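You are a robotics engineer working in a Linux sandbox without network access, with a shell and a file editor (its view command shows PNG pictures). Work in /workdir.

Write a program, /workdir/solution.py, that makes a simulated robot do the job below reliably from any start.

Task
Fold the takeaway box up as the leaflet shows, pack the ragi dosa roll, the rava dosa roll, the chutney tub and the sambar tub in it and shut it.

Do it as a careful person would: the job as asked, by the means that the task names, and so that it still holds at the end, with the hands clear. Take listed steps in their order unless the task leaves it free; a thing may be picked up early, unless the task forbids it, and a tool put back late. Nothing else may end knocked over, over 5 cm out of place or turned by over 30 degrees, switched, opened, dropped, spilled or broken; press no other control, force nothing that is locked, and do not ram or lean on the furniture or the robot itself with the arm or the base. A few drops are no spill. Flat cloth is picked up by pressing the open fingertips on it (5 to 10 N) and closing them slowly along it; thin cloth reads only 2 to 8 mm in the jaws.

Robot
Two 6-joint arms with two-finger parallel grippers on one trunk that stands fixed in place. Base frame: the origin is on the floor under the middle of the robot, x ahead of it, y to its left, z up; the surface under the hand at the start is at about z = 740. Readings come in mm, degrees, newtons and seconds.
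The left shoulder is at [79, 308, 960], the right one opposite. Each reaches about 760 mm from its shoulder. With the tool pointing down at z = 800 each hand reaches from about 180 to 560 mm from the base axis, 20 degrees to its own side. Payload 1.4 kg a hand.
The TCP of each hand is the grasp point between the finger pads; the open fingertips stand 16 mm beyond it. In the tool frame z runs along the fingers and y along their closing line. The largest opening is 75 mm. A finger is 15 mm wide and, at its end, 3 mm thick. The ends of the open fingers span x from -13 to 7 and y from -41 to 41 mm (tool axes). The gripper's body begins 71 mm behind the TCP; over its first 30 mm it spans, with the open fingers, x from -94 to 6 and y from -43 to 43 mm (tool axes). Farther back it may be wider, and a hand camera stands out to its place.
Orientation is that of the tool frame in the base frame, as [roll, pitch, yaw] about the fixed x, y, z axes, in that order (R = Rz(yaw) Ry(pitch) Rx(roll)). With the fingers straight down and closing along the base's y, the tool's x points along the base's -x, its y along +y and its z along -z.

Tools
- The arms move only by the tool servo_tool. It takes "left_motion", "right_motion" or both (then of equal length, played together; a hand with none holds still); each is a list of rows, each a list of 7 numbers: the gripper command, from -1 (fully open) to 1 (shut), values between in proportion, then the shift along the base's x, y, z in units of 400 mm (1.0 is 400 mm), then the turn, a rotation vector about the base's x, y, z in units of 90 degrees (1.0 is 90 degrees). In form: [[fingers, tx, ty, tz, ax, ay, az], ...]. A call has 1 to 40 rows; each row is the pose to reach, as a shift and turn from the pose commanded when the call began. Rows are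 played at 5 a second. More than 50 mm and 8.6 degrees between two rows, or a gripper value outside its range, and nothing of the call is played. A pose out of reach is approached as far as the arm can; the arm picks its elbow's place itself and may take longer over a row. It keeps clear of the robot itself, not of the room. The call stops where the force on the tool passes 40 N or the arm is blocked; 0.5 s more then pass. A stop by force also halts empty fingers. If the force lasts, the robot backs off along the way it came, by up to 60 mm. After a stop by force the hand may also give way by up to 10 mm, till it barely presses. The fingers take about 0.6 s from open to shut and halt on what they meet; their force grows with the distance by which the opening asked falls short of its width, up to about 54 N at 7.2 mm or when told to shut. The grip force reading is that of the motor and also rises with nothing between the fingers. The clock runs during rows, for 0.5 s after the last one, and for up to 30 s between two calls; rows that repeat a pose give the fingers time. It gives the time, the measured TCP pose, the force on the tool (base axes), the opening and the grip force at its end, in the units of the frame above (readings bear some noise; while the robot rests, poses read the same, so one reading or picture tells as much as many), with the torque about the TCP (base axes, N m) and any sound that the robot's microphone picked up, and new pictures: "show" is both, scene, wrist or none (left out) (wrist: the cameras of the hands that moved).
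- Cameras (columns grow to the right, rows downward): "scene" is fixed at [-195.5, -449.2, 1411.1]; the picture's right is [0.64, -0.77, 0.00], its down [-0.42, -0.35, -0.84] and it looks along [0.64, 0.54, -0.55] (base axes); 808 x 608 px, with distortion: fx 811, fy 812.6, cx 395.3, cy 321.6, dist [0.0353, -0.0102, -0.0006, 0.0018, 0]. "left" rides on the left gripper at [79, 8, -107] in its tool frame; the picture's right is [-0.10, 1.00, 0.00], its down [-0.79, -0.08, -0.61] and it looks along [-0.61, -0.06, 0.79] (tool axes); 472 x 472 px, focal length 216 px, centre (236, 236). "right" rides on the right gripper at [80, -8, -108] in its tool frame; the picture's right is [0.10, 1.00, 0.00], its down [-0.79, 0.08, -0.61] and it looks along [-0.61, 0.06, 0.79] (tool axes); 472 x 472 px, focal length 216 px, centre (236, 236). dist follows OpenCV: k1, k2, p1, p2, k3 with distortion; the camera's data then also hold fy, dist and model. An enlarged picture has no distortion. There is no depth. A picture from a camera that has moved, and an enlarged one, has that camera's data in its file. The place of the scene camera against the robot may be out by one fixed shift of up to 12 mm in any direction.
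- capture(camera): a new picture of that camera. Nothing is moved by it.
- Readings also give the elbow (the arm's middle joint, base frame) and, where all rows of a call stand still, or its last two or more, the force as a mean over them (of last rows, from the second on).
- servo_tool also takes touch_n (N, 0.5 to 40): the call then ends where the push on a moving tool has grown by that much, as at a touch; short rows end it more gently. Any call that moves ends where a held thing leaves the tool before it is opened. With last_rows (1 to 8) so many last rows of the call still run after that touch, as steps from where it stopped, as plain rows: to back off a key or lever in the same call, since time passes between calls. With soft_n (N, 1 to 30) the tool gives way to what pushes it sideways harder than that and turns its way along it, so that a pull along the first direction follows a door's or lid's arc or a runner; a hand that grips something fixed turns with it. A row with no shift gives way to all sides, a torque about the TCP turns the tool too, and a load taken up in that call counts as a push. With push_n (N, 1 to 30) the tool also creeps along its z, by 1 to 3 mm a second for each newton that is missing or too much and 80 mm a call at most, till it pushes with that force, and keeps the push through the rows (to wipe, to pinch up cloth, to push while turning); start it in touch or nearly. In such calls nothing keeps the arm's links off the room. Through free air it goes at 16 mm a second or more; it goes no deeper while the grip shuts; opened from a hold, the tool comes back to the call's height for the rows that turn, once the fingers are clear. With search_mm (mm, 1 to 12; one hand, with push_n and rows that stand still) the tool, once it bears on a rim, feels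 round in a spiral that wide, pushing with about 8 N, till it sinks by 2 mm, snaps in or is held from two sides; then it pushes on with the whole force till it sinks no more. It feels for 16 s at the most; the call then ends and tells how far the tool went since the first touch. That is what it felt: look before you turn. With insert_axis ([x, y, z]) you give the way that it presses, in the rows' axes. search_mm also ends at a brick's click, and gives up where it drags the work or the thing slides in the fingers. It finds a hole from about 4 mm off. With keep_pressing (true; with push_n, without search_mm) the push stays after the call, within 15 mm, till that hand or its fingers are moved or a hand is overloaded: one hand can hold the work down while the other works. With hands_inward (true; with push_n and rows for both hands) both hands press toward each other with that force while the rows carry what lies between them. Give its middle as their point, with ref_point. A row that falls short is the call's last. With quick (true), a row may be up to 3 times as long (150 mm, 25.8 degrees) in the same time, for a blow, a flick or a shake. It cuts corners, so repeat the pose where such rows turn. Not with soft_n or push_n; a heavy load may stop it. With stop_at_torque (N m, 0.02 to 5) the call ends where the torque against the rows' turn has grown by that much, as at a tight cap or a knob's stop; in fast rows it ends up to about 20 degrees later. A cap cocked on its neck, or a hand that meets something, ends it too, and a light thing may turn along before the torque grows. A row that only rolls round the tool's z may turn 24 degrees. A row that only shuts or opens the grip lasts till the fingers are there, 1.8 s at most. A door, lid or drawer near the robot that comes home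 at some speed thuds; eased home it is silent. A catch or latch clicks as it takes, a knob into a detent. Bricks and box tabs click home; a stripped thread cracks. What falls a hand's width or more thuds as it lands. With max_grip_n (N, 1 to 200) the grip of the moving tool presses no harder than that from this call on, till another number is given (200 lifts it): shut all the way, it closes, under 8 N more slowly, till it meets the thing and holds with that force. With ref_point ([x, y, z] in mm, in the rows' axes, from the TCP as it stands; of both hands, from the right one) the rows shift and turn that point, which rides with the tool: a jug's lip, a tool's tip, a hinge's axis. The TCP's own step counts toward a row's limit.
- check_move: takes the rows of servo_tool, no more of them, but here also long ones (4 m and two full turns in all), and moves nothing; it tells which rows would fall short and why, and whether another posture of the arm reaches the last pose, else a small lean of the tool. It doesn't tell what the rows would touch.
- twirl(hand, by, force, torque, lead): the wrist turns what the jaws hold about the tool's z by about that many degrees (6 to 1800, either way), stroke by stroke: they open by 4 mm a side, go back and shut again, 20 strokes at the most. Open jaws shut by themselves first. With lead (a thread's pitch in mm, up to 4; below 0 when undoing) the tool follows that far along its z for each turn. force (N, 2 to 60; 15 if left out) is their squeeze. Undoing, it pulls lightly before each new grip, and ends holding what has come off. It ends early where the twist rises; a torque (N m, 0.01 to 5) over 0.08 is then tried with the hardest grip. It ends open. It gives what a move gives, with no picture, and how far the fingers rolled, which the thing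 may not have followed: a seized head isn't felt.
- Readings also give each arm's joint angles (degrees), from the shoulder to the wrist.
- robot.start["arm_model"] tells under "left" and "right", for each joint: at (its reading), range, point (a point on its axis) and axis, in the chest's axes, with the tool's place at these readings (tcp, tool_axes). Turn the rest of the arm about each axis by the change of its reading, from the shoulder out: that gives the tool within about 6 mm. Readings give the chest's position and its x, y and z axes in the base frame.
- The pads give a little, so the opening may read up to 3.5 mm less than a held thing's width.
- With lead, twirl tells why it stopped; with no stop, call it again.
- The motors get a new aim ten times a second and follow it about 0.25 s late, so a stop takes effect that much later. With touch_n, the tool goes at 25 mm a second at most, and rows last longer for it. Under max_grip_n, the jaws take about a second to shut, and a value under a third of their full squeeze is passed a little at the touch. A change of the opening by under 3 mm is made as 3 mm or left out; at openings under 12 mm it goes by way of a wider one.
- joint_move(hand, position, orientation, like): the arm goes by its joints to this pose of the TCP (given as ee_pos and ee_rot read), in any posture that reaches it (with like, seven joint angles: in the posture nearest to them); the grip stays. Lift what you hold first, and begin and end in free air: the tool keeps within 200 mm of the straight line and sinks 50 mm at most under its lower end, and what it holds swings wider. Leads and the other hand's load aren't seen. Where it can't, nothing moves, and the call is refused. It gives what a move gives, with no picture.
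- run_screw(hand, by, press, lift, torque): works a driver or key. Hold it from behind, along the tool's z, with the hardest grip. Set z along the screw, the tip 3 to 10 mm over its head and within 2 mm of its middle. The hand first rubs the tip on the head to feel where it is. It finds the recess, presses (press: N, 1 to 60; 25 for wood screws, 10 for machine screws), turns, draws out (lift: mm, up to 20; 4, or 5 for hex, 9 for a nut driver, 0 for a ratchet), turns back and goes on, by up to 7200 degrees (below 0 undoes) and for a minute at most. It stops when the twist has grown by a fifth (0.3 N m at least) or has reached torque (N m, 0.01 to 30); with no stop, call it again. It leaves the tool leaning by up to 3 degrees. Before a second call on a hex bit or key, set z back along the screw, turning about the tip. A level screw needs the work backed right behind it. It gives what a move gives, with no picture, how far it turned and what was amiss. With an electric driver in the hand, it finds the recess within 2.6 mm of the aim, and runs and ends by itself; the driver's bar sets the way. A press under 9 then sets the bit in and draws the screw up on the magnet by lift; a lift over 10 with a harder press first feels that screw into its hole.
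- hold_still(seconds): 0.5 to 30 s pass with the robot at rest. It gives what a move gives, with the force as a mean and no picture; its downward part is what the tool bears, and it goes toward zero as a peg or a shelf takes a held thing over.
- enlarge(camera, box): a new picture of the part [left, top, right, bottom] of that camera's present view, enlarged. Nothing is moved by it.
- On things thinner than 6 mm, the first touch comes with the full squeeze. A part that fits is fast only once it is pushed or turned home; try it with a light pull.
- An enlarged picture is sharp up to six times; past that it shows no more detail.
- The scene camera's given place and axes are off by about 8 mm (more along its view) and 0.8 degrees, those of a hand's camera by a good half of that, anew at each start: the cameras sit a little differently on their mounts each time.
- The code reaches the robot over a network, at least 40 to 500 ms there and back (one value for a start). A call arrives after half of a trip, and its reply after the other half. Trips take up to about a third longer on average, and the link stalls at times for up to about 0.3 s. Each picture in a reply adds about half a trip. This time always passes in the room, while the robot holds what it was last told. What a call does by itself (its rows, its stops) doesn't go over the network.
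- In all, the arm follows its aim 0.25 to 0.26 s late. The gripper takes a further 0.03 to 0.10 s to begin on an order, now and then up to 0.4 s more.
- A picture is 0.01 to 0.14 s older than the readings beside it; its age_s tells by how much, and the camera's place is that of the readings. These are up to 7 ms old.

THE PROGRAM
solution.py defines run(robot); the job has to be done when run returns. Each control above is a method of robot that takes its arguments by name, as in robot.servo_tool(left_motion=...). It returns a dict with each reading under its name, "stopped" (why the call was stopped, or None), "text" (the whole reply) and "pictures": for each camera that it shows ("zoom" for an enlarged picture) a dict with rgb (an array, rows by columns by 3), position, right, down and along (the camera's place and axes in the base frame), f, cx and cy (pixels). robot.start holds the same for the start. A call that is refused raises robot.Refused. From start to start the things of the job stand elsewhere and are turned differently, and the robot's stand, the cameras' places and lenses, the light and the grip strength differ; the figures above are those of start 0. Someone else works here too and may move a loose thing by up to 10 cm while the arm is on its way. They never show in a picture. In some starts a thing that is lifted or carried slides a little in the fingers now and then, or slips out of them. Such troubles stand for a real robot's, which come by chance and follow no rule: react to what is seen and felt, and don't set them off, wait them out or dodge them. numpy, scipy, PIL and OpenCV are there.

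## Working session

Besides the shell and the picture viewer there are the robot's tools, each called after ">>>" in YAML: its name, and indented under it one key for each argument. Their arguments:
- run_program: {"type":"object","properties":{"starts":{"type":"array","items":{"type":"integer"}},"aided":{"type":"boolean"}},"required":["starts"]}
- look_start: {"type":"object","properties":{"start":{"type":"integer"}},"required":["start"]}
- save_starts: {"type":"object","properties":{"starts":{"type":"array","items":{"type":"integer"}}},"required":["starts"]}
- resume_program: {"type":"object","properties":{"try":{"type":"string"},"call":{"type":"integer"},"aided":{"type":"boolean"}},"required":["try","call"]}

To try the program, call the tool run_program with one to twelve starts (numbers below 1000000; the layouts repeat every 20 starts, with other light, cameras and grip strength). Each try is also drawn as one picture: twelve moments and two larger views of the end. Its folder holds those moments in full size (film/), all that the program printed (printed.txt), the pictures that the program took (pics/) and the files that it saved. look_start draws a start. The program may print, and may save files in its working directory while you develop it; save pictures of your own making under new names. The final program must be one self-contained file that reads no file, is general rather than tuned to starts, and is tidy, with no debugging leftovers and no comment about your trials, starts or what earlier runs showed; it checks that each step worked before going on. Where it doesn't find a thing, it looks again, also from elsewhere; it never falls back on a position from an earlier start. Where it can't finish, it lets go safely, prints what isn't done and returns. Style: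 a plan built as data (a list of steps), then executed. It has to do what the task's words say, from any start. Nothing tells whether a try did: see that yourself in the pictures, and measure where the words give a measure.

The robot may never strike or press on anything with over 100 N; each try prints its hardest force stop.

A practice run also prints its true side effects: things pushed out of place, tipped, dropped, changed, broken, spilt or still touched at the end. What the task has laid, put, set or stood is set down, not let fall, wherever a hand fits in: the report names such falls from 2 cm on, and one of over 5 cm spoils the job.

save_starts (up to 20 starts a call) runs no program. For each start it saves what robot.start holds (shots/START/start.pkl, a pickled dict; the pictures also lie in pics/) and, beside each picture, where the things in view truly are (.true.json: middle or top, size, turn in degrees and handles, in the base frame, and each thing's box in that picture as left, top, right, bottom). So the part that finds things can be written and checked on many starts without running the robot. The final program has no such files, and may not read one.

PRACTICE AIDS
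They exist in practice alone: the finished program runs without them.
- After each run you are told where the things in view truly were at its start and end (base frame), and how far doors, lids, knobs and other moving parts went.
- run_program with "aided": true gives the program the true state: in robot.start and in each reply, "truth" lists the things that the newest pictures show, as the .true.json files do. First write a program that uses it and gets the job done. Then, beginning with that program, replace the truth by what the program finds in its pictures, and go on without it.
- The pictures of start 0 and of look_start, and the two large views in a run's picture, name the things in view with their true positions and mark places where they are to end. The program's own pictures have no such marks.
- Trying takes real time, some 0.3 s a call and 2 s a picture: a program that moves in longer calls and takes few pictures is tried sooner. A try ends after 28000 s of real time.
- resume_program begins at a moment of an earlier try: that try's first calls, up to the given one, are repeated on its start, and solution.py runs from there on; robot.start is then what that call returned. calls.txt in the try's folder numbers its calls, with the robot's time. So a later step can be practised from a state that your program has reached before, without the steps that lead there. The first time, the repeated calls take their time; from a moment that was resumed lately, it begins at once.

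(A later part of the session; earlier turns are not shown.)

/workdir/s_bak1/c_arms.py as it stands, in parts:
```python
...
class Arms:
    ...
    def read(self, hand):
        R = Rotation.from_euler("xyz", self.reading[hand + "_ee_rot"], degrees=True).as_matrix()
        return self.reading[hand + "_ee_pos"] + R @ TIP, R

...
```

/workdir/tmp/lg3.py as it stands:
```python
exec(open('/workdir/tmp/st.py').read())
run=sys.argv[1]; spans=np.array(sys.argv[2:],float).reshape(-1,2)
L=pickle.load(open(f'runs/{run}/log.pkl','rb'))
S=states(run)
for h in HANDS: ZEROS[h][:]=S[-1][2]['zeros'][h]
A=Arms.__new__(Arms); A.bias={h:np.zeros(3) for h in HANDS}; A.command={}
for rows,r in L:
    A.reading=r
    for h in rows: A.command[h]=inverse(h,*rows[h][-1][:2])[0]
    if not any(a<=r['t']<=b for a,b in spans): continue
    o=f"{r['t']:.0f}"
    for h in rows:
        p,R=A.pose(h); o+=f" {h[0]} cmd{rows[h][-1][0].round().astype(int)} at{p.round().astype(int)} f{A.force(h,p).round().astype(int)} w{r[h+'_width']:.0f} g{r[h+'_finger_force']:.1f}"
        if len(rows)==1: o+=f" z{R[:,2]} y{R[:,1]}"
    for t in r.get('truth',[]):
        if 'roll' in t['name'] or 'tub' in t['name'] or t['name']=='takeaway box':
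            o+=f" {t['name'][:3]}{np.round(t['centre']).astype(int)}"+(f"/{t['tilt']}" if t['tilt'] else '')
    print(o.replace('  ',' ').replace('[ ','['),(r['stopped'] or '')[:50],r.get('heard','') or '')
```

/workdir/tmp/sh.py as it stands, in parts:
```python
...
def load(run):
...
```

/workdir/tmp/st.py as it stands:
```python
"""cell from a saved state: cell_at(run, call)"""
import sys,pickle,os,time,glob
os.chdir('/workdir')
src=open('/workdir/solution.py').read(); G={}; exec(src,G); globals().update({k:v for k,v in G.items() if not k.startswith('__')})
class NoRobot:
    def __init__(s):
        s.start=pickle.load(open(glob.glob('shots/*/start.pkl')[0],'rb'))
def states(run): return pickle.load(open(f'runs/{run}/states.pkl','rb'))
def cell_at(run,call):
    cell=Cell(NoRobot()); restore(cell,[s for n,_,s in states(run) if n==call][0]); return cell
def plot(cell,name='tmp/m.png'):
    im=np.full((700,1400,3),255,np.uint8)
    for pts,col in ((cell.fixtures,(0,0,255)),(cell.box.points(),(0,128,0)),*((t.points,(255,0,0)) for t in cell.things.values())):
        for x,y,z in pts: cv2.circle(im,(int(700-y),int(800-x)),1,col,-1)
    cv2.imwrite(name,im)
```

View /workdir/tmp/m.png

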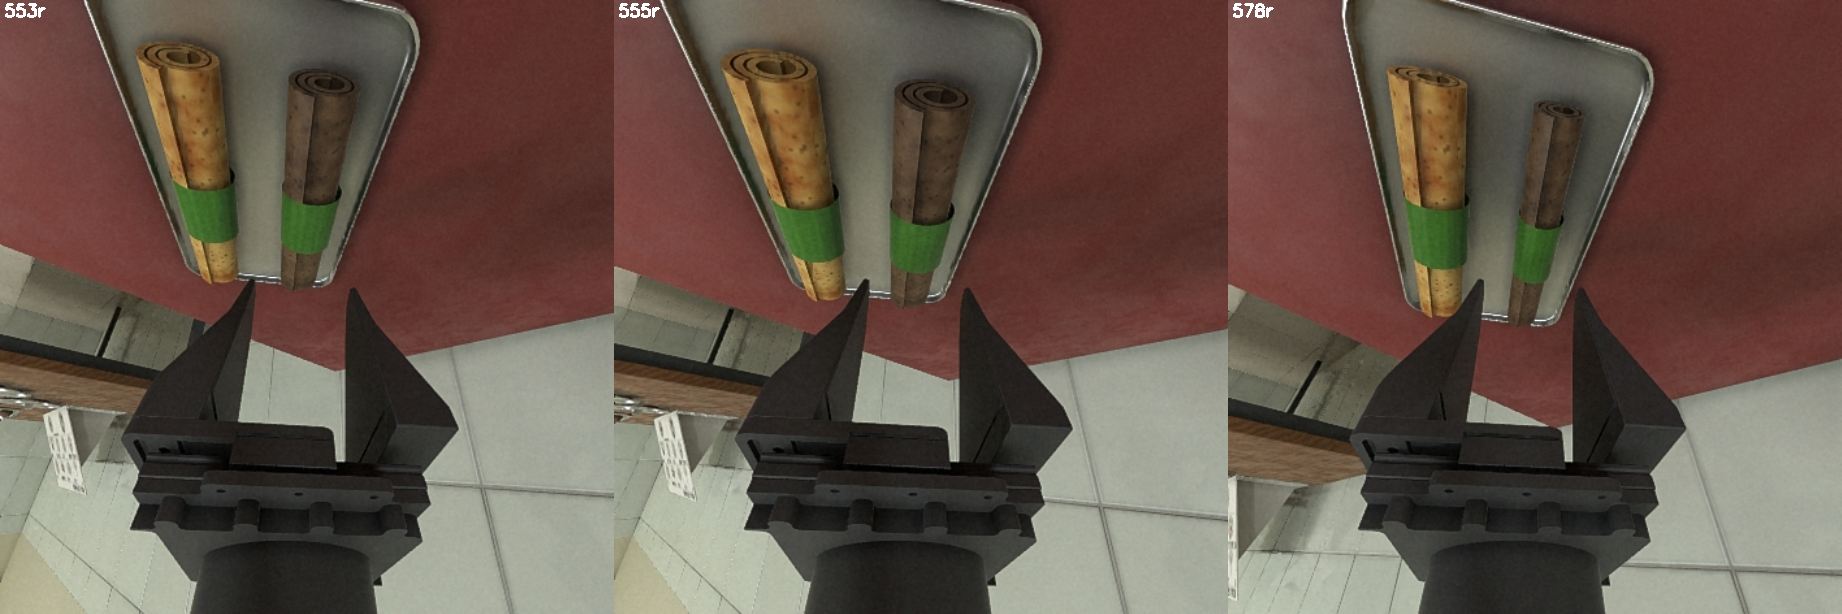

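```bash
cd /workdir; for d in runs/08[2345]_*; do echo $(basename $d) $(awk '/\] pack /{n=$4} /held/{if(n ~ /ra/) printf "%s %s/%s ", n,$4,$5} /\]   at /{if(n ~ /ra/) printf "(%s/%s) ", $4,$5}' $d/detail.txt); done; python3 - <<'E'
import pickle
L=pickle.load(open('/workdir/runs/085_start104/log.pkl','rb'))
for rows,r in L:
    if 1206<r['t']<1216 or 1260<r['t']<1266:
        print(r['t'],r['right_width'],r['right_finger_force'],r.get('heard'),[x[2] for x in rows['right']],{k:v for k,v in r.items() if not k.startswith(('left','right','chest','truth'))})
E
sed -n 555,562p runs/085_start104/calls.txt | cut -c1-400
```

```text
082_start40 ragi 26/6 (26/[-0.5) rava 27/5 (27/[-0.)
082_start41 ragi 26/4 (26/[-0.6) rava 27/6 (27/[-0.3)
082_start44 ragi 26/6 (26/[) rava 25/6 (25/[)
082_start45
082_start46 ragi 27/3 (27/[) rava 26/6 (26/[-0.3)
082_start48 ragi 26/7 (26/[-0.2) rava 26/6 (26/[)
082_start49 ragi 26/5 (26/[-0.4) rava 27/5 (27/[-0.1)
082_start50 ragi 26/6 (26/[) rava 27/5 (27/[)
082_start52 ragi 27/6 (22/[-0.3) ragi 24/8 (24/[-0.1)
082_start53 ragi 26/6 (26/[) rava 26/6 (26/[)
082_start55 ragi 25/7 (26/[-0.5) rava 26/5 (26/[-0.1)
082_start57 ragi 27/4 (27/[-0.3) rava 27/5 (27/[)
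083_start61 ragi 27.9/3.4 (28.2/3.2) rava 27.9/2.4 (27.9/3.3)
083_start62
083_start63 ragi 26.7/4.4 (26.7/3.9) rava 27.9/3.3 (27.9/2.8)
083_start65 ragi 27.6/3.5 (27.6/4.4) rava 27.0/5.0 (27.0/5.8) rava 27.6/3.8 (27.6/3.9)
083_start67 ragi 27.0/5.1 (26.8/3.8) rava 27.8/3.0 (27.8/3.3)
083_start68 ragi 27.0/4.6 (27.2/4.6) rava 27.8/3.5 (27.8/3.4)
083_start69 ragi 26.8/4.2 (26.8/4.5) rava 27.0/4.3 (27.0/4.7)
083_start70 ragi 26.1/6.0 (26.1/5.9) rava 28.1/2.9 (28.1/3.0)
083_start71 ragi 28.3/2.9 (28.3/2.7) rava 28.0/3.5 rava 25.2/1.6 rava 28.0/3.2 (28.0/3.4)
083_start72 ragi 27.5/3.7 (27.5/3.8) rava 27.2/4.5 (27.2/4.1) rava 28.0/3.5 (28.0/3.7)
083_start78 ragi 27.8/3.1 (27.8/3.0) rava 27.8/4.1 (27.8/3.5)
083_start79 ragi 27.9/2.7 (27.9/2.8) rava 26.9/4.6 (26.9/4.5)
084_start62 ragi 27.9/3.0 (23.9/7.0) ragi 25.3/4.3 (25.2/4.4) rava 28.0/3.2 (28.0/3.1)
084_start71 ragi 28.3/2.2 (26.6/4.9) rava 27.6/4.2 (27.6/2.9)
084_start72 ragi 27.8/3.8 (27.8/3.7) rava 27.5/4.2 (27.5/3.9)
084_start79 ragi 27.9/3.3 (27.9/3.1) rava 27.9/3.5 (27.9/3.7)
084_start82 ragi 28.1/3.6 (28.1/3.2) rava 28.1/2.4 (28.1/3.6)
084_start83 ragi 27.7/3.4 (27.7/3.4) rava 27.7/3.3 (27.7/3.3)
084_start87
084_start88 ragi 27.2/5.0 (27.2/4.5) rava 26.9/4.1 (27.2/4.6)
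084_start89 ragi 26.9/4.8 (26.9/5.0) rava 26.9/4.3 (26.9/4.5)
084_start90 ragi 26.8/4.1 (27.0/4.3) ragi 28.1/3.4 (28.1/3.2) rava 28.1/3.3 (28.1/4.0)
084_start93 ragi 26.8/4.0 (26.8/4.9) rava 28.0/3.1 (28.0/3.3)
084_start96 ragi 27.6/3.1 (27.6/3.1) rava 26.9/5.0 (26.9/5.2)
085_start100 ragi 27.8/3.2 (27.8/3.2) rava 27.8/3.7 (27.8/2.6)
085_start101 ragi 27.9/3.2 (27.9/3.0) rava 27.9/3.7 (28.1/3.3)
085_start104 ragi 26.0/0.4 ragi 26.6/0.4 ragi 26.6/0.1 ragi 26.9/0.1 ragi 26.6/0.0 ragi 26.6/0.0 ragi 24.1/0.5
085_start105 ragi 28.0/2.7 (28.0/3.0) rava 28.0/3.4 (28.0/2.9)
085_start106 ragi 27.6/3.7 (27.6/3.2) rava 26.9/4.6 (26.9/4.8)
085_start107 ragi 27.6/3.2 (27.6/2.9) rava 27.6/3.5 (27.6/3.5)
085_start110 ragi 28.0/3.8 (28.0/3.5) ragi 27.2/4.1 (27.2/4.8) rava 28.0/3.3 (28.0/3.4)
085_start112
085_start114 ragi 27.2/3.5 (27.2/3.9) rava 28.0/3.3 (28.0/3.0)
085_start115 ragi 27.7/3.5 (27.7/3.0) rava 27.6/3.9 (27.6/3.6)
085_start117 ragi 28.0/3.2 ragi 25.8/3.5 (25.8/3.5) rava 25.6/6.6 (25.6/7.2)
085_start118
1207.1 33.9 0.0 None [np.float64(34.0), np.float64(34.0), np.float64(34.0)] {'stopped': None, 't': 1207.1, 'stops so far': '1, the hardest at 44 N'}
1211.0 26.0 0.4 None [25.7, 25.7, 25.7] {'stopped': None, 't': 1211.0, 'stops so far': '1, the hardest at 44 N'}
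1211.0 26.0 0.4 None [25.7, 25.7, 25.7, 25.7, 25.7, 25.7, 25.7, 25.7] {'stopped': None, 't': 1211.0, 'stops so far': '1, the hardest at 44 N'}
1212.7 26.0 0.1 None [26.0, 26.0, 26.0, 26.0] {'stopped': None, 't': 1212.7, 'stops so far': '1, the hardest at 44 N'}
1214.6 26.0 0.1 None [26.0, 26.0, 26.0, 26.0, 26.0] {'stopped': None, 't': 1214.6, 'stops so far': '1, the hardest at 44 N'}
1260.9 33.6 0.1 None [np.float64(34.0), np.float64(34.0), np.float64(34.0)] {'stopped': None, 't': 1260.9, 'stops so far': '1, the hardest at 44 N'}
1263.5 26.6 0.4 None [25.7, 25.7, 25.7, 25.7, 25.7, 25.7, 25.7, 25.7] {'stopped': None, 't': 1263.5, 'stops so far': '1, the hardest at 44 N'}
1265.2 26.6 0.1 None [26.6, 26.6, 26.6, 26.6] {'stopped': None, 't': 1265.2, 'stops so far': '1, the hardest at 44 N'}
555 1202.9 s servo_tool
556 1203.2 s capture
557 1205.5 s servo_tool
558 1207.1 s servo_tool
559 1209.3 s servo_tool
560 1211.0 s servo_tool
561 1212.7 s servo_tool
562 1214.6 s servo_tool
```

```bash
cd /workdir; cat runs/085_start115/printed.txt | cut -c1-700; grep -n "arrange back wall" -A32 runs/085_start115/detail.txt | cut -c1-200 | head -40; echo; grep -n "arrange back wall" -A24 runs/085_start104/detail.txt | cut -c1-200 | head -30
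```

```text
159s rs 91 (89) | 259s ls 90 (89) | 308s rfe 2 (5) | 363s rfe 92 (91) | 437s lbe 87 (87) | 494s lfe 86 (88) | 543s rbe 30 (32) | 595s rbe 90 (90) | 725s fw 89 (90) | 845s bw 37 (38) | 948s rlw 72 (71) | 1017s llw 68 (66) | 1120s lf 69 (66) | 1204s rdr -6 | 1248s rdr -3 | 1293s ct -3 | 1336s st -4 | lid: the box is not where it was
1390s l 32 (10) | lid: the box is not where it was
1447s l 33 (10) | lid: the box is not where it was
1510s l 33 (10) | lid: the box is not where it was
1572s l 34 (10) | lid: the box is not where it was
1636s l 34 (10) | Stopped, as it did not come out as it should. Not done: lower the lid, wings inside; shut the lid, flap inside
211:[399 t=725] arrange back wall [410.   26.9 178.4] 25 [390. 100. 180.]
212-[401 t=729] confirm [408.  27. 179.] [-1.9  3.   0.7] [0.8] [-0.   0.1 -0.   0.2 -0.  -3.2] fw=89 wt=91 iw=92(86) rs=93(90) rfe=90 rbe=90 ls=92 llw=-4 lfe=90 lbe=87
213-[409 t=743] confirm [388. 101. 180.] [-2.5  2.5  0.8] [0.84] [-0.1 -0.4  0.   0.2 -0.1 -0.6] fw=89 wt=91 iw=92(86) rs=93(90) rfe=90 rbe=90 ls=92 llw=-4 lfe=90 lbe=88
214-[414 t=753]    lane -195,115 F7,-3 fw=90 iw=87 lfe=90 ls=90 rfe=90 rs=90 wt=94
215-[415 t=756]    lane -53,189 F7,-1 fw=90 iw=87 lfe=90 rfe=90 wt=94
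216-[416 t=756]    lane -59,183 F6,-1 bw=6 fw=90 iw=86 lfe=90 l=5 rfe=90 wt=94
217-[417 t=758]    lane -66,163 F8,-1 bw=18 fw=90 iw=86 lfe=90 l=9 rfe=90 wt=94
218-[418 t=759]    lane -67,135 F8,-1 bw=35 fw=90 iw=86 lfe=90 l=9 rfe=90 wt=94
219-[419 t=760]    lane -59,105 F6,-2 bw=52 fw=90 iw=87 lfe=90 l=9 rfe=90 wt=94
220-[420 t=761]    lane -37,114 F5,-2 bw=64 fw=90 iw=87 lfe=90 l=9 rbe=90 rfe=90 wt=94
221-[421 t=762]    lane -13,118 F5,-2 bw=76 fw=90 iw=87 lfe=90 l=9 rbe=90 rfe=90 wt=94
222-[422 t=763]    lane 8,121 F8,-5 bw=88 fw=90 iw=87 lfe=90 l=8 rbe=90 rfe=90 wt=94
223-[423 t=764]    lane 47,167 F6,-4 fw=90 iw=87 lfe=90 l=21 rfe=90 rs=90 wt=94
224-[424 t=766]    lane 68,154 F6,-5 fw=90 iw=87 lfe=90 l=33 rfe=90 rs=90 wt=94
225-[428 t=771]    lane 77,130 F4,-4 fw=90 iw=87 lfe=90 ls=90 l=16 rfe=90 rs=90 wt=92
226-[429 t=772]    lane 87,113 F3,-4 bw=50 iw=87 lbe=87 ls=90 l=15 rs=90 wt=92
227-[430 t=773]    lane 87,92 F3,-4 bw=50 iw=87 lbe=87 ls=90 l=14 rbe=89 rs=90 wt=92
228-[431 t=774]    lane 89,75 F3,-4 bw=44 lbe=87 ls=90 l=14 rbe=89 rs=90 wt=92
229-[432 t=775]    lane 75,126 F3,-2 bw=45 lbe=87 ls=90 l=13 rbe=89 rs=90 wt=92
230-[434 t=781]    lane -133,193 F6,-5 bw=38 iw=87 lbe=87 ls=90 l=11 rbe=89 rs=90
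231-[444 t=800] survey [373. 303. 184.] [ 0.6 11.1  0.3] [0.84, 0.7] fw=88 wt=90 iw=91(87) bw=36 l=9 rs=93 rfe=90 rbe=90 ls=93(90) lfe=90 lbe=86
232-[452 t=821] survey [376. 298. 184.] [3.8 6.  0.1] [0.88, 0.74, 0.84, 0.81] fw=87 wt=89(92) iw=90(87) bw=38 l=10 lf=3 rs=92 rlw=4 rfe=90 rbe=91 ls=95(90) lfe=90 lbe=87
233-[458 t=845] survey [375. 298. 184.] [2.8 6.5 0.3] [0.88, 0.74, 0.84, 0.81, 0.9, 0.71] fw=88 wt=87(92) iw=89 bw=37 l=10 rs=91 rlw=3 rfe=90 rbe=91 ls=94(90) lfe=90 lbe=87
234-[458 t=845] spot ragi [ 469.5 -518.9   43. ] 0.66
235-[458 t=845] spot rava [ 515.9 -482.    37. ] 0.7
236-[458 t=845] spot chut [406.6 435.3   0. ] 0.29
237-[458 t=845] spot samb [636.5 370.8   0. ] 0.57
238-[458 t=845] 845s bw 37 (38)
239-[458 t=845] arrange right lid wing [374.8 298.5 184.3] 15 [325.  20. 250.]
240-[460 t=879] confirm [370. 295. 184.] [-1.8  2.9  0.3] [0.77] [-0.3 -0.1 -0.   0.4  0.3 -0.8] fw=88 wt=87(92) iw=89 bw=37 l=10 rs=91 rlw=3 rfe=90 rbe=91 ls=94(90) lfe=90 lbe=87
241-[468 t=896] confirm [328.  23. 250.] [-2.1  1.8  1.4] [0.82] [ 0.2 -0.1 -0.  -0.3 -0.3  1. ] fw=88 wt=87(92) iw=89 bw=37 l=10 rs=91 rlw=3 rfe=90 rbe=91 ls=94(90) lfe=90 lbe=87
242-[473 t=904] confirm [329.  28. 250.] [-1.   7.1  1.1] [0.72] [ 0.4 -0.1  0.1 -0.1 -0.5  0.8] fw=88 wt=87(92) iw=89 bw=37 l=11 rs=91 rfe=90 rbe=91 ls=94(90) lfe=90 lbe=87
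243-[473 t=904] confirm [329.  28. 250.] [-1.   7.1  1.1] [0.72] [ 0.4 -0.1  0.1 -0.1 -0.5  0.8] fw=88 wt=87(92) iw=89 bw=37 l=11 rs=91 rfe=90 rbe=91 ls=94(90) lfe=90 lbe=87

211:[400 t=817] arrange back wall [389.3  31.5 169.2] 30 [390. 100. 180.]
212-[402 t=822] confirm [393.  30. 170.] [ 6.1 -5.7 -1.2] [0.78] [-0.2 -0.2 -0.  -0.3  0.1 -2.4] fw=88 wt=92 iw=92(86) rs=92 rlw=4 rfe=90 rbe=90 ls=92 llw=-4 lfe=90 lbe=87
213-[410 t=837] confirm [388. 101. 180.] [ 3.6 -4.  -1.4] [0.84] [ 0.1  0.2  0.   0.2 -0.1 -0.3] fw=88 wt=92 iw=92(86) rs=92 rlw=4 rfe=90 rbe=90 ls=92 llw=-4 lfe=90 lbe=87
214-[415 t=849]    lane -191,114 F1,0 fw=90 iw=87 lfe=90 ls=90 rfe=90 rs=90 wt=93
215-[416 t=851]    lane -50,188 F1,1 fw=90 iw=87 lfe=90 rfe=90 wt=93
216-[417 t=852]    lane -56,181 F-0,0 bw=7 fw=90 iw=87 lfe=90 l=5 rfe=90 wt=93
217-[418 t=854]    lane -62,162 F0,1 bw=20 fw=90 iw=87 lfe=90 l=8 rfe=90 wt=94
218-[419 t=855]    lane -64,134 F3,0 bw=36 fw=90 iw=87 lfe=90 l=9 rfe=90 wt=94
219-[420 t=856]    lane -57,103 F2,0 bw=54 fw=90 iw=87 lfe=90 l=9 rfe=90 wt=94
220-[421 t=858]    lane -35,111 F1,1 bw=66 fw=90 iw=87 lbe=88 lfe=90 l=9 rfe=90 wt=94
221-[422 t=859]    lane -13,114 F1,0 bw=78 fw=90 iw=87 lbe=89 lfe=90 l=9 rfe=90 wt=94
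222-[423 t=860]    lane 8,114 F2,-0 bw=90 fw=90 iw=87 lbe=90 lfe=90 l=8 rbe=90 rfe=90 wt=94
223-[424 t=862]    lane 48,161 F2,0 fw=90 iw=87 lfe=90 l=23 rfe=90 rs=90 wt=93
224-[425 t=863]    lane 68,150 F3,-2 fw=90 iw=87 lfe=90 l=35 rfe=90 rs=90 wt=93
225-[429 t=870]    lane 82,130 F0,-1 bw=90 fw=90 iw=87 lfe=90 l=36 rfe=90 wt=92
226-[430 t=871]    lane 90,112 F1,-2 bw=90 fw=90 iw=87 lbe=90 lfe=90 l=49 rfe=90 wt=92
227-[431 t=872]    lane 96,98 F2,-5 bw=90 fw=90 iw=87 lbe=90 lfe=90 l=59 lf=-5 rfe=90 wt=92
228-[432 t=873]    lane 102,90 F2,-10 bw=90 fw=90 iw=87 lbe=90 lfe=90 l=66 lf=-30 rfe=90 wt=92
229-[433 t=875]    lane 78,124 F-0,1 bw=76 fw=90 iw=87 lbe=89 lfe=90 l=44 rfe=90 wt=92
230-[450 t=912] survey [389. 169. 182.] [ 4.8  5.  -0.5] [0.68, 0.41, 0.64, 0.79] fw=85(90) wt=92 iw=94(86) bw=45 l=24 lf=-3(-11) rs=92 rlw=4 rfe=89 rbe=90 ls=94(90) llw=-3 lfe=89 lbe=86
231-[456 t=928] survey [390. 162. 181.] [ 5.7 -2.  -0.8] [0.81, 0.85, 0.87, 0.85, 0.89, 0.82] fw=89 wt=92 iw=93(86) bw=44 l=28 lf=-14(-11) rs=92 rfe=90 rbe=91 ls=92 lfe=89 lbe=87
232-[456 t=928] spot ragi [ 560.  -440.5   41.5] 0.62
233-[456 t=928] spot rava [ 517.7 -481.6   38.5] 0.66
234-[456 t=928] spot chut [400.  334.7   0. ] 0.49
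235-[456 t=928] spot samb [494.3 410.6   0. ] 0.69
```

```bash
cd /workdir; python3 tmp/lg3.py 085_start115 762 786 | sed 's/ rag.*//' | cut -c1-200; echo; python3 tmp/lg3.py 085_start104 862 886 | sed 's/ ra[gv]\[[^a-z]*//g' | cut -c1-230
```

```text
763 r cmd[387 16 856] at[387 13 861] f[0 8 -5] w0 g43.0 l cmd[389 185 768] at[386 192 767] f[0 -2 0] w9 g55.8 tak[392 97 744]/1
764 r cmd[387 56 905] at[390 52 907] f[0 6 -4] w0 g43.2 l cmd[389 188 768] at[386 193 768] f[0 -1 0] w9 g56.3 tak[391 98 743]/1
766 r cmd[387 77 891] at[389 73 894] f[0 6 -5] w0 g43.5 l cmd[389 188 769] at[386 192 768] f[0 -1 0] w9 g55.6 tak[391 98 743]/1
766 l cmd[388 195 767] at[387 196 768] f[0 0 -2] w9 g56.1 z[-0. 0. -1.] y[-0. 1. 0.] tak[391 101 742]
768 l cmd[388 195 767] at[386 196 768] f[0 0 -1] w44 g0.1 z[-0. 0. -1.] y[0. 1. 0.] tak[391 108 741]
770 l cmd[388 265 809] at[384 265 806] f[1 0 5] w44 g0.0 z[-0. 0. -1.] y[0. 1. 0.] tak[393 234 741]
771 r cmd[387 87 868] at[387 82 870] f[0 4 -4] w0 g42.7 z[0.  0.6 -0.8] y[-0.  0.8 0.6] tak[389 238 742]
772 r cmd[387 94 849] at[391 92 853] f[-1 3 -4] w0 g43.5 z[0.  0.6 -0.8] y[-0.  0.8 0.6] tak[378 276 741]
773 r cmd[387 97 830] at[388 92 832] f[-1 3 -4] w0 g43.0 z[0.  0.5 -0.9] y[0. 0.9 0.5] tak[376 281 741]
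774 r cmd[387 97 811] at[390 94 815] f[-1 3 -4] w0 g43.1 z[0.  0.5 -0.9] y[0. 0.9 0.5] tak[370 298 741]
775 r cmd[387 84 866] at[388 80 866] f[-1 3 -2] w0 g43.2 z[0.  0.6 -0.8] y[0. 0.8 0.6] tak[371 298 741]
778 l cmd[388 199 767] at[387 200 768] f[0 0 -1] w0 g39.1 z[-0. -0. -1.] y[0. 1. -0.] tak[372 292 741]
781 r cmd[387 -125 930] at[388 -128 933] f[0 6 -5] w0 g43.1 z[0.  0.8 -0.6] y[-0.  0.6 0.8] tak[372 292 741]
782 l cmd[388 199 767] at[387 199 768] f[0 0 -2] w32 g0.1 z[-0. -0. -1.] y[0. 1. -0.] tak[372 292 741]
784 l cmd[388 199 832] at[385 199 831] f[1 0 2] w32 g0.0 z[-0. -0. -1.] y[0. 1. -0.] tak[372 292 741]
786 l cmd[290 400 900] at[293 405 903] f[-1 -1 -7] w32 g0.0 z[0. 0. -1.] y[-0. 1. 0.] tak[372 292 741]

863 r cmd[387 76 891] at[386 73 890] f[0 3 -2] w0 g40.7 l cmd[389 187 769] at[387 192 768] f[0 -1 1] w9 g57.1 tak[386 103 743]/1rav[516 -462 756] chu[393 341 754] sam[485 417 754]  
864 l cmd[388 194 767] at[388 196 768] f[0 -1 -2] w9 g57.8 z[-0. 0. -1.] y[0. 1. 0.] tak[386 107 742]rav[516 -462 756] chu[393 341 754] sam[485 417 754]  
866 l cmd[388 194 767] at[388 196 768] f[0 -1 -1] w44 g0.2 z[-0. 0. -1.] y[0. 1. 0.] tak[386 111 741]rav[516 -462 756] chu[393 341 754] sam[485 417 754]  
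868 l cmd[389 264 809] at[389 265 810] f[0 0 -1] w44 g0.1 z[-0. 0. -1.] y[0. 1. 0.] tak[386 120 741]rav[516 -462 756] chu[393 341 754] sam[485 417 754]  
870 r cmd[387 86 868] at[387 87 870] f[0 0 -1] w0 g41.3 z[0.  0.6 -0.8] y[-0.  0.8 0.6] tak[386 128 741]rav[516 -462 756] chu[393 341 754] sam[485 417 754]  
871 r cmd[387 93 849] at[387 94 852] f[0 1 -2] w0 g40.9 z[0.  0.6 -0.8] y[0. 0.8 0.6] tak[386 128 741]rav[516 -462 756] chu[393 341 754] sam[485 417 754]  
872 r cmd[387 97 830] at[387 100 838] f[0 2 -5] w0 g41.1 z[0.  0.5 -0.9] y[0. 0.9 0.5] tak[386 128 741]rav[516 -462 756] chu[393 341 754] sam[485 417 754]  
873 r cmd[387 96 811] at[387 107 830] f[0  2 -10] w0 g41.4 z[-0.  0.5 -0.8] y[-0.  0.8 0.5] tak[386 130 741]rav[516 -462 756] chu[393 341 754] sam[485 417 754]  
875 r cmd[387 84 866] at[386 83 864] f[0 0 1] w0 g41.5 z[0.  0.6 -0.8] y[0. 0.8 0.6] tak[385 154 741]rav[516 -462 756] chu[393 341 754] sam[485 417 754]  
878 l cmd[388 198 767] at[384 220 801] f[-3 -5 -50] w70 g0.0 z[-0.  0.1 -1. ] y[0. 1. 0.1] tak[383 162 742]rav[516 -462 756] chu[393 341 754] sam[485 417 754] stopped in row 7 (left hand): the force on the too 
879 l cmd[383 217 794] at[383 216 795] f[0 0 -1] w70 g0.5 z[-0.  0.1 -1. ] y[0. 1. 0.1] tak[383 162 741]rav[516 -462 756] chu[393 341 754] sam[485 417 754]  
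881 l cmd[384 213 869] at[387 208 868] f[0 2 1] w70 g0.1 z[-0. 0. -1.] y[0. 1. 0.] tak[383 163 741]rav[516 -462 756] chu[393 341 754] sam[485 417 754]  
883 l cmd[290 400 900] at[291 398 900] f[0 0 -1] w70 g0.1 z[0. 0. -1.] y[-0. 1. 0.] tak[382 164 741]rav[516 -462 756] chu[393 341 754] sam[485 417 754]  
```

```bash
cd /workdir; cat > tmp/backs.py <<'E'
import pickle,sys,glob,re,numpy as np
for d in sorted(sys.argv[1:]):
    try: L=pickle.load(open(d+'/log.pkl','rb'))
    except Exception: continue
    det=open(d+'/detail.txt').read().split('\n')
    for k,l in enumerate(det):
        if 'arrange back wall' not in l: continue
        t0=int(re.search(r't=(\d+)',l).group(1))
        t1=next((int(re.search(r't=(\d+)',x).group(1)) for x in det[k:] if 'survey' in x),None)
        if t1 is None: continue
        seq=[(rows,r) for rows,r in L if t0<r['t']<t1]
        two=[i for i,(rows,r) in enumerate(seq) if len(rows)==2]
        if not two: continue
        def tr(r,n,key):
            return next((t[key] for t in r.get('truth',[]) if t['name']==n),None)
        c0=tr(seq[two[-1]][1],'takeaway box','centre')
        o=[]
        for rows,r in seq[two[-1]+1:two[-1]+12]:
            c=tr(r,'takeaway box','centre'); lid=tr(r,'takeaway box lid','now')
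            o.append(f"{np.hypot(c[0]-c0[0],c[1]-c0[1]):.0f}/{lid if lid is None else round(lid)}" if c else '?')
        end=next(x for x in det[k:] if 'survey' in x)
        print(d[5:],' '.join(o),re.search(r'bw=\S+ l=\S+',end) and re.search(r'bw=\S+ l=\S+',end).group(0))
E
python3 tmp/backs.py runs/08[345]_*
```

```text
083_start61 3/36 5/35 6/35 7/46 7/58 6/67 5/80 24/57 11/54 9/37 9/37 bw=45 l=37
083_start63 0/34 0/34 0/34 1/45 1/56 0/68 0/79 24/55 8/52 7/36 7/36 bw=46 l=35
083_start65 3/37 5/36 7/35 8/46 8/57 8/66 3/79 23/57 12/61 10/36 10/36 bw=44 l=37
083_start67 1/37 1/37 2/36 4/47 3/58 3/66 2/78 20/57 11/70 10/36 10/36 bw=45 l=37
083_start68 0/37 9/34 12/34 18/44 18/55 18/63 20/74 29/56 12/50 9/34 8/34 bw=48 l=30(34)
083_start69 2/35 8/33 10/32 15/42 15/54 15/63 17/68 32/49 11/49 11/30 11/30 bw=44 l=29
083_start70 4/34 6/34 14/30 19/40 19/52 19/63 22/67 37/48 13/44 10/31 9/31 bw=45 l=29
083_start71 5/35 12/32 17/30 25/39 25/51 25/60 27/65 45/46 45/46 45/29 45/28 bw=43 l=24
083_start72 2/40 6/39 7/38 8/51 8/62 8/69 6/82 14/62 10/89 8/46 8/45 bw=50 l=43
083_start78 3/35 3/35 5/34 11/43 11/55 11/64 13/74 26/55 10/50 9/35 9/35 bw=45 l=32
083_start79 1/34 4/32 5/32 7/42 7/54 6/65 4/76 34/52 12/48 11/35 11/35 bw=42 l=38
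084_start62 1/36 8/34 13/31 23/39 23/51 23/60 23/67 37/47 14/44 11/29 11/29 bw=45 l=25(29)
084_start71 0/35 2/34 3/34 6/44 6/56 5/66 1/79 26/56 12/52 9/37 9/37 bw=46 l=36
084_start72 0/38 7/36 8/35 9/47 9/58 9/66 6/80 17/59 8/59 8/36 8/36 bw=47 l=34
084_start79 1/36 6/35 7/34 11/44 11/55 11/65 10/78 26/56 11/56 10/36 9/36 bw=44 l=37
084_start82 1/35 2/35 3/34 5/44 5/56 5/66 4/78 25/55 6/76 4/75 3/74 bw=41 l=39
084_start83 1/35 1/35 2/34 2/45 2/56 1/66 1/77 25/54 10/49 8/34 8/34 bw=43 l=35
084_start87 3/37 4/36 6/35 10/45 9/57 9/64 15/69 22/53 11/48 10/31 10/31 bw=46 l=28
084_start88 1/36 5/35 6/34 9/44 9/56 8/65 7/77 30/54 13/51 11/35 11/35 bw=44 l=35
084_start89 2/36 3/35 5/35 12/44 12/55 11/64 13/71 24/53 10/50 8/32 8/32 bw=44 l=30
084_start90 3/36 4/35 4/35 11/43 11/55 11/64 13/80 9/77 6/79 6/79 5/78 bw=45 l=39
084_start93 1/36 8/34 9/33 16/42 16/53 16/63 19/69 29/50 13/44 9/31 8/31 bw=46 l=26(31)
084_start96 3/37 7/36 8/35 15/45 14/57 14/65 16/73 23/55 13/53 11/33 11/33 bw=45 l=31
085_start100 3/37 8/35 10/34 15/44 15/55 15/63 15/75 22/56 12/52 12/34 12/34 bw=45 l=33
085_start101 3/36 9/33 10/32 18/41 18/53 17/64 20/68 35/48 13/42 10/30 10/30 bw=45 l=27(30)
085_start104 4/34 8/32 17/28 25/36 25/49 25/59 27/66 51/44 59/44 59/44 60/43 bw=45 l=24
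085_start105 4/36 8/35 12/33 14/44 13/55 13/64 15/77 18/59 10/60 9/38 9/38 bw=45 l=38
085_start106 0/35 0/36 0/36 0/47 0/59 1/71 1/80 15/59 3/77 3/77 3/39 bw=44 l=36
085_start107 3/36 5/35 8/34 12/44 12/55 12/64 16/68 21/51 11/46 10/30 9/30 bw=45 l=29
085_start110 4/35 6/35 6/34 9/45 9/56 9/65 6/80 19/58 9/56 9/37 9/37 bw=46 l=37
085_start114 4/36 11/33 18/30 26/38 27/49 26/60 28/66 58/44 59/43 62/None 62/None bw=45 l=25
085_start115 3/32 10/30 136/15 140/16 178/15 184/14 201/14 201/13 195/15 195/11 195/11 bw=36 l=9
085_start117 0/34 1/34 1/34 1/45 1/56 1/68 0/78 25/55 13/57 10/36 10/35 bw=45 l=35
085_start118 2/35 4/34 5/34 9/44 9/56 9/65 9/80 21/58 8/80 8/80 6/79 bw=43 l=42
```

```bash
cd /workdir; grep -n "arrange front wall" runs/085_start100/detail.txt runs/085_start107/detail.txt runs/085_start117/detail.txt | cut -c1-150; grep -h "stopped in\|jams" runs/085_start1{00,07,17}/printed.txt | cut -c1-50 | head -0; python3 tmp/lg3.py 085_start100 660 712 765 790 | sed 's/ ra[gv]\[[^a-z]*//g; s/chu\[.*\] *//; s/ y\[[^]]*\]//' | cut -c1-170
```

```text
runs/085_start100/detail.txt:155:[344 t=642] arrange front wall [392.7  44.3 150.5] 20 [350.   0. 160.]
runs/085_start100/detail.txt:185:[410 t=746] arrange front wall [352.6  -1.1 159. ] 19 None
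runs/085_start100/detail.txt:206:[454 t=815] arrange front wall [353.2   0.4 159. ] 18 None
runs/085_start107/detail.txt:173:[359 t=691] arrange front wall [389.9  35.3 160. ] 30 [350.  60. 170.]
runs/085_start107/detail.txt:194:[412 t=791] arrange front wall [352.7  61.1 168.8] 31 None
runs/085_start117/detail.txt:179:[354 t=637] arrange front wall [391.  -84.   -0.5] 30 None
runs/085_start117/detail.txt:206:[408 t=717] arrange front wall [393.9 -80.4   0.1] 30 None
runs/085_start117/detail.txt:225:[448 t=778] arrange front wall [394.1 -81.3   0.1] 31 None
runs/085_start117/detail.txt:246:[490 t=842] arrange front wall [394.  -82.4   0.1] 30 None
661 l cmd[410 224 800] at[407 226 798] f[1 0 1] w0 g41.5 z[-0.3 -0.7 -0.6] tak[354  8 741]rav[518 -239 756] 
662 l cmd[415 228 765] at[415 229 769] f[-1 -2 -3] w0 g42.0 z[-0.3 -0.7 -0.6] tak[354  8 741]rav[518 -239 756] 
663 l cmd[415 228 760] at[417 228 763] f[-1 -2 -3] w0 g41.6 z[-0.3 -0.7 -0.6] tak[354  8 741]rav[518 -239 756] 
664 l cmd[415 228 758] at[417 228 761] f[-1 -2 -2] w0 g41.4 z[-0.3 -0.7 -0.6] tak[354  8 741]rav[518 -239 756] 
665 l cmd[415 228 756] at[417 229 760] f[-1 -3 -3] w0 g41.7 z[-0.3 -0.7 -0.6] tak[354  8 741]rav[518 -239 756] 
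666 l cmd[415 228 754] at[416 229 757] f[-1 -2 -2] w0 g41.6 z[-0.3 -0.7 -0.6] tak[354  8 741]rav[518 -239 756] 
667 l cmd[415 228 752] at[416 229 755] f[-1 -2 -2] w0 g41.3 z[-0.3 -0.7 -0.6] tak[354  8 741]rav[518 -239 756] 
668 l cmd[415 228 750] at[416 230 753] f[-1 -3 -3] w0 g41.0 z[-0.3 -0.7 -0.6] tak[354  8 741]rav[518 -239 756] 
669 l cmd[415 228 748] at[415 229 751] f[-1 -2 -2] w0 g41.5 z[-0.3 -0.7 -0.6] tak[354  8 741]rav[518 -239 756] 
670 l cmd[415 228 746] at[417 229 749] f[-1 -3 -3] w0 g41.3 z[-0.3 -0.7 -0.6] tak[354  8 741]rav[518 -239 756] 
671 l cmd[415 228 744] at[417 228 747] f[-1 -2 -3] w0 g41.6 z[-0.3 -0.7 -0.6] tak[354  8 741]rav[518 -239 756] 
672 l cmd[415 228 742] at[417 229 746] f[-1 -3 -3] w0 g41.7 z[-0.3 -0.7 -0.6] tak[354  8 741]rav[518 -239 756] 
673 l cmd[415 228 740] at[416 227 746] f[-1 -2 -4] w0 g42.0 z[-0.3 -0.7 -0.6] tak[354  8 741]rav[518 -239 756] 
674 l cmd[415 228 738] at[416 228 746] f[-2 -4 -6] w0 g41.8 z[-0.3 -0.7 -0.6] tak[354  8 741]rav[518 -239 756] 
675 l cmd[415 228 736] at[416 227 746] f[-2 -4 -7] w0 g41.4 z[-0.3 -0.7 -0.6] tak[354  8 741]rav[518 -239 756] 
676 l cmd[416 229 745] at[417 230 748] f[-1 -2 -2] w0 g41.9 z[-0.3 -0.7 -0.6] tak[354  8 741]rav[518 -239 756] 
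679 r cmd[432 -40 834] at[429 -39 835] f[0 -1 -1] w44 g0.1 z[0. 0. -1.] tak[354  8 741]rav[518 -239 756] 
680 r cmd[434 -37 769] at[430 -41 770] f[0 0 -1] w44 g0.2 z[0. 0. -1.] tak[354  8 741]rav[518 -239 756] 
682 r cmd[434 -37 769] at[430 -41 770] f[0 0 0] w2 g53.1 z[-0. -0. -1.] tak[352  8 741]rav[518 -239 756] 
684 r cmd[434 -37 807] at[431 -39 805] f[0 0 2] w2 g53.8 z[0. 0. -1.] tak[353 10 766]/7rav[518 -239 756] 
685 l cmd[403 193 746] at[404 195 746] f[0 -1 -1] w0 g41.8 z[-0.3 -0.7 -0.7] tak[353 10 766]/7rav[518 -239 756] 
686 r cmd[434 -37 778] at[431 -37 780] f[0 0 -2] w2 g54.3 z[0. 0. -1.] tak[353 10 750]/2rav[518 -239 756] 
688 r cmd[434 -37 778] at[431 -38 779] f[0 0 0] w32 g0.0 z[0. 0. -1.] tak[353 10 747]/3rav[518 -239 756] 
689 r cmd[433 -40 843] at[430 -43 843] f[0 0 0] w32 g0.1 z[0. 0. -1.] tak[352 10 747]/3rav[518 -239 756] 
693 r cmd[319 -26 835] at[319 -26 834] f[0 -1 2] w0 g41.0 z[0.1 0.2 -1. ] tak[352  9 746]/3rav[518 -239 756] 
695 r cmd[319 -23 753] at[321 -22 761] f[1  7 -15] w0 g40.7 z[0.1 0.2 -1. ] tak[352  8 746]/2rav[518 -239 756] 
697 r cmd[313 -35 735] at[317 -28 745] f[1  6 -17] w0 g40.8 z[0.1 0.2 -1. ] tak[352  8 742]rav[518 -239 756] 
698 r cmd[299 -60 720] at[317 -30 745] f[1  7 -32] w0 g40.9 z[0.1 0.2 -1. ] tak[352  8 741]rav[518 -239 756] 
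700 l cmd[398 182 763] at[403 192 756] f[-3 -6 -1] w0 g41.4 r cmd[302 -55 721] at[316 -29 744] f[2  7 -29] w0 g40.7 tak[352  8 741]rav[518 -239 756] 
700 l cmd[393 169 773] at[399 181 765] f[-3 -7 -1] w0 g41.5 r cmd[307 -49 724] at[317 -29 745] f[2  9 -30] w0 g40.4 tak[352  8 741]rav[518 -239 756] 
701 l cmd[388 156 773] at[391 163 768] f[-1 -5 -1] w0 g41.7 r cmd[308 -47 724] at[317 -28 744] f[2  9 -29] w0 g41.0 tak[352  8 741]rav[518 -239 756] 
702 l cmd[386 149 764] at[390 158 762] f[-3 -7 -4] w0 g41.3 r cmd[304 -52 722] at[316 -29 744] f[2  7 -30] w0 g40.5 tak[352  8 741]rav[518 -239 756] 
704 l cmd[381 138 761] at[389 152 755] f[-4 -10 -4] w0 g41.3 r cmd[309 -46 725] at[316 -29 745] f[3 10 -31] w0 g40.8 tak[351  7 741]rav[518 -239 756] 
704 l cmd[377 127 766] at[390 148 755] f[-6 -14 -5] w0 g41.6 r cmd[313 -40 727] at[315 -31 744] f[3 12 -33] w0 g40.7 tak[351  5 741]rav[518 -239 756] 
706 l cmd[387 151 750] at[392 154 751] f[-3 -4 -4] w0 g41.5 r cmd[299 -60 720] at[314 -32 743] f[1  7 -32] w0 g40.8 tak[351  4 741]rav[518 -239 756] 
707 l cmd[391 153 749] at[393 157 749] f[-1 -3 -2] w0 g41.8 z[-0.2 -0.7 -0.7] tak[351  4 741]rav[518 -239 756] 
709 l cmd[410 206 799] at[411 206 799] f[0 0 0] w0 g41.8 z[-0.2 -0.7 -0.7] tak[351  4 741]rav[518 -239 756] 
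711 r cmd[314 -32 738] at[316 -30 745] f[1  6 -13] w0 g40.9 z[0.1 0.2 -1. ] tak[352  5 741]rav[518 -239 756] 
765 l cmd[416 226 743] at[416 224 746] f[0 1 -1] w0 g39.7 z[-0.3 -0.7 -0.6] tak[352  5 741]rav[518 -239 756] 
768 r cmd[321 -27 835] at[320 -25 838] f[0 1 -3] w0 g41.7 z[0.1 0.2 -1. ] tak[352  5 741]rav[518 -239 756] 
770 r cmd[318 -26 753] at[314 -24 754] f[0 -1 0] w0 g41.5 z[0.1 0.2 -1. ] tak[352  5 741]rav[518 -239 756] 
772 r cmd[311 -38 735] at[311 -29 742] f[1 1 -8] w0 g41.8 z[0.1 0.2 -1. ] tak[352  5 741]rav[518 -239 756] 
773 r cmd[294 -60 723] at[309 -30 741] f[0 -1 -16] w0 g41.9 z[0.1 0.2 -1. ] tak[352  5 741]rav[518 -239 756] 
775 l cmd[398 184 743] at[413 211 748] f[-7 -22 -19] w0 g0.0 z[-0.3 -0.7 -0.7] tak[352  7 741]rav[518 -239 756] stopped in row 4 (left hand): the force on the too 
777 r cmd[314 -23 748] at[329  4 763] f[-3 -12  5] w0 g41.7 z[0.2 0.4 -0.9] tak[352  7 741]rav[518 -239 756] 
778 r cmd[303 -42 820] at[317 -12 836] f[-3 -14  6] w0 g41.1 z[0.2 0.4 -0.9] tak[352  7 741]rav[518 -239 756] 
780 l cmd[410 206 745] at[411 206 746] f[-1 -1 -1] w0 g0.1 z[-0.3 -0.7 -0.7] tak[352  7 741]rav[518 -239 756] 
782 l cmd[429 259 795] at[433 259 793] f[-1 -1 0] w0 g0.1 z[-0.3 -0.7 -0.7] tak[352  7 741]rav[518 -239 756] 
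784 l cmd[290 400 900] at[289 402 900] f[0 0 0] w0 g0.0 z[-0. -0. -1.] tak[352  7 741]rav[518 -239 756] 
787 r cmd[290 -400 900] at[289 -399 900] f[0 0 0] w0 g41.4 z[-0. -0. -1.] tak[352  7 741]rav[518 -239 756] 
790 l cmd[305 -5 985] at[306 -5 984] f[0 0 2] w74 g0.1 z[0.1 -0.3 -0.9] tak[352  7 741]rav[518 -239 756] 
```

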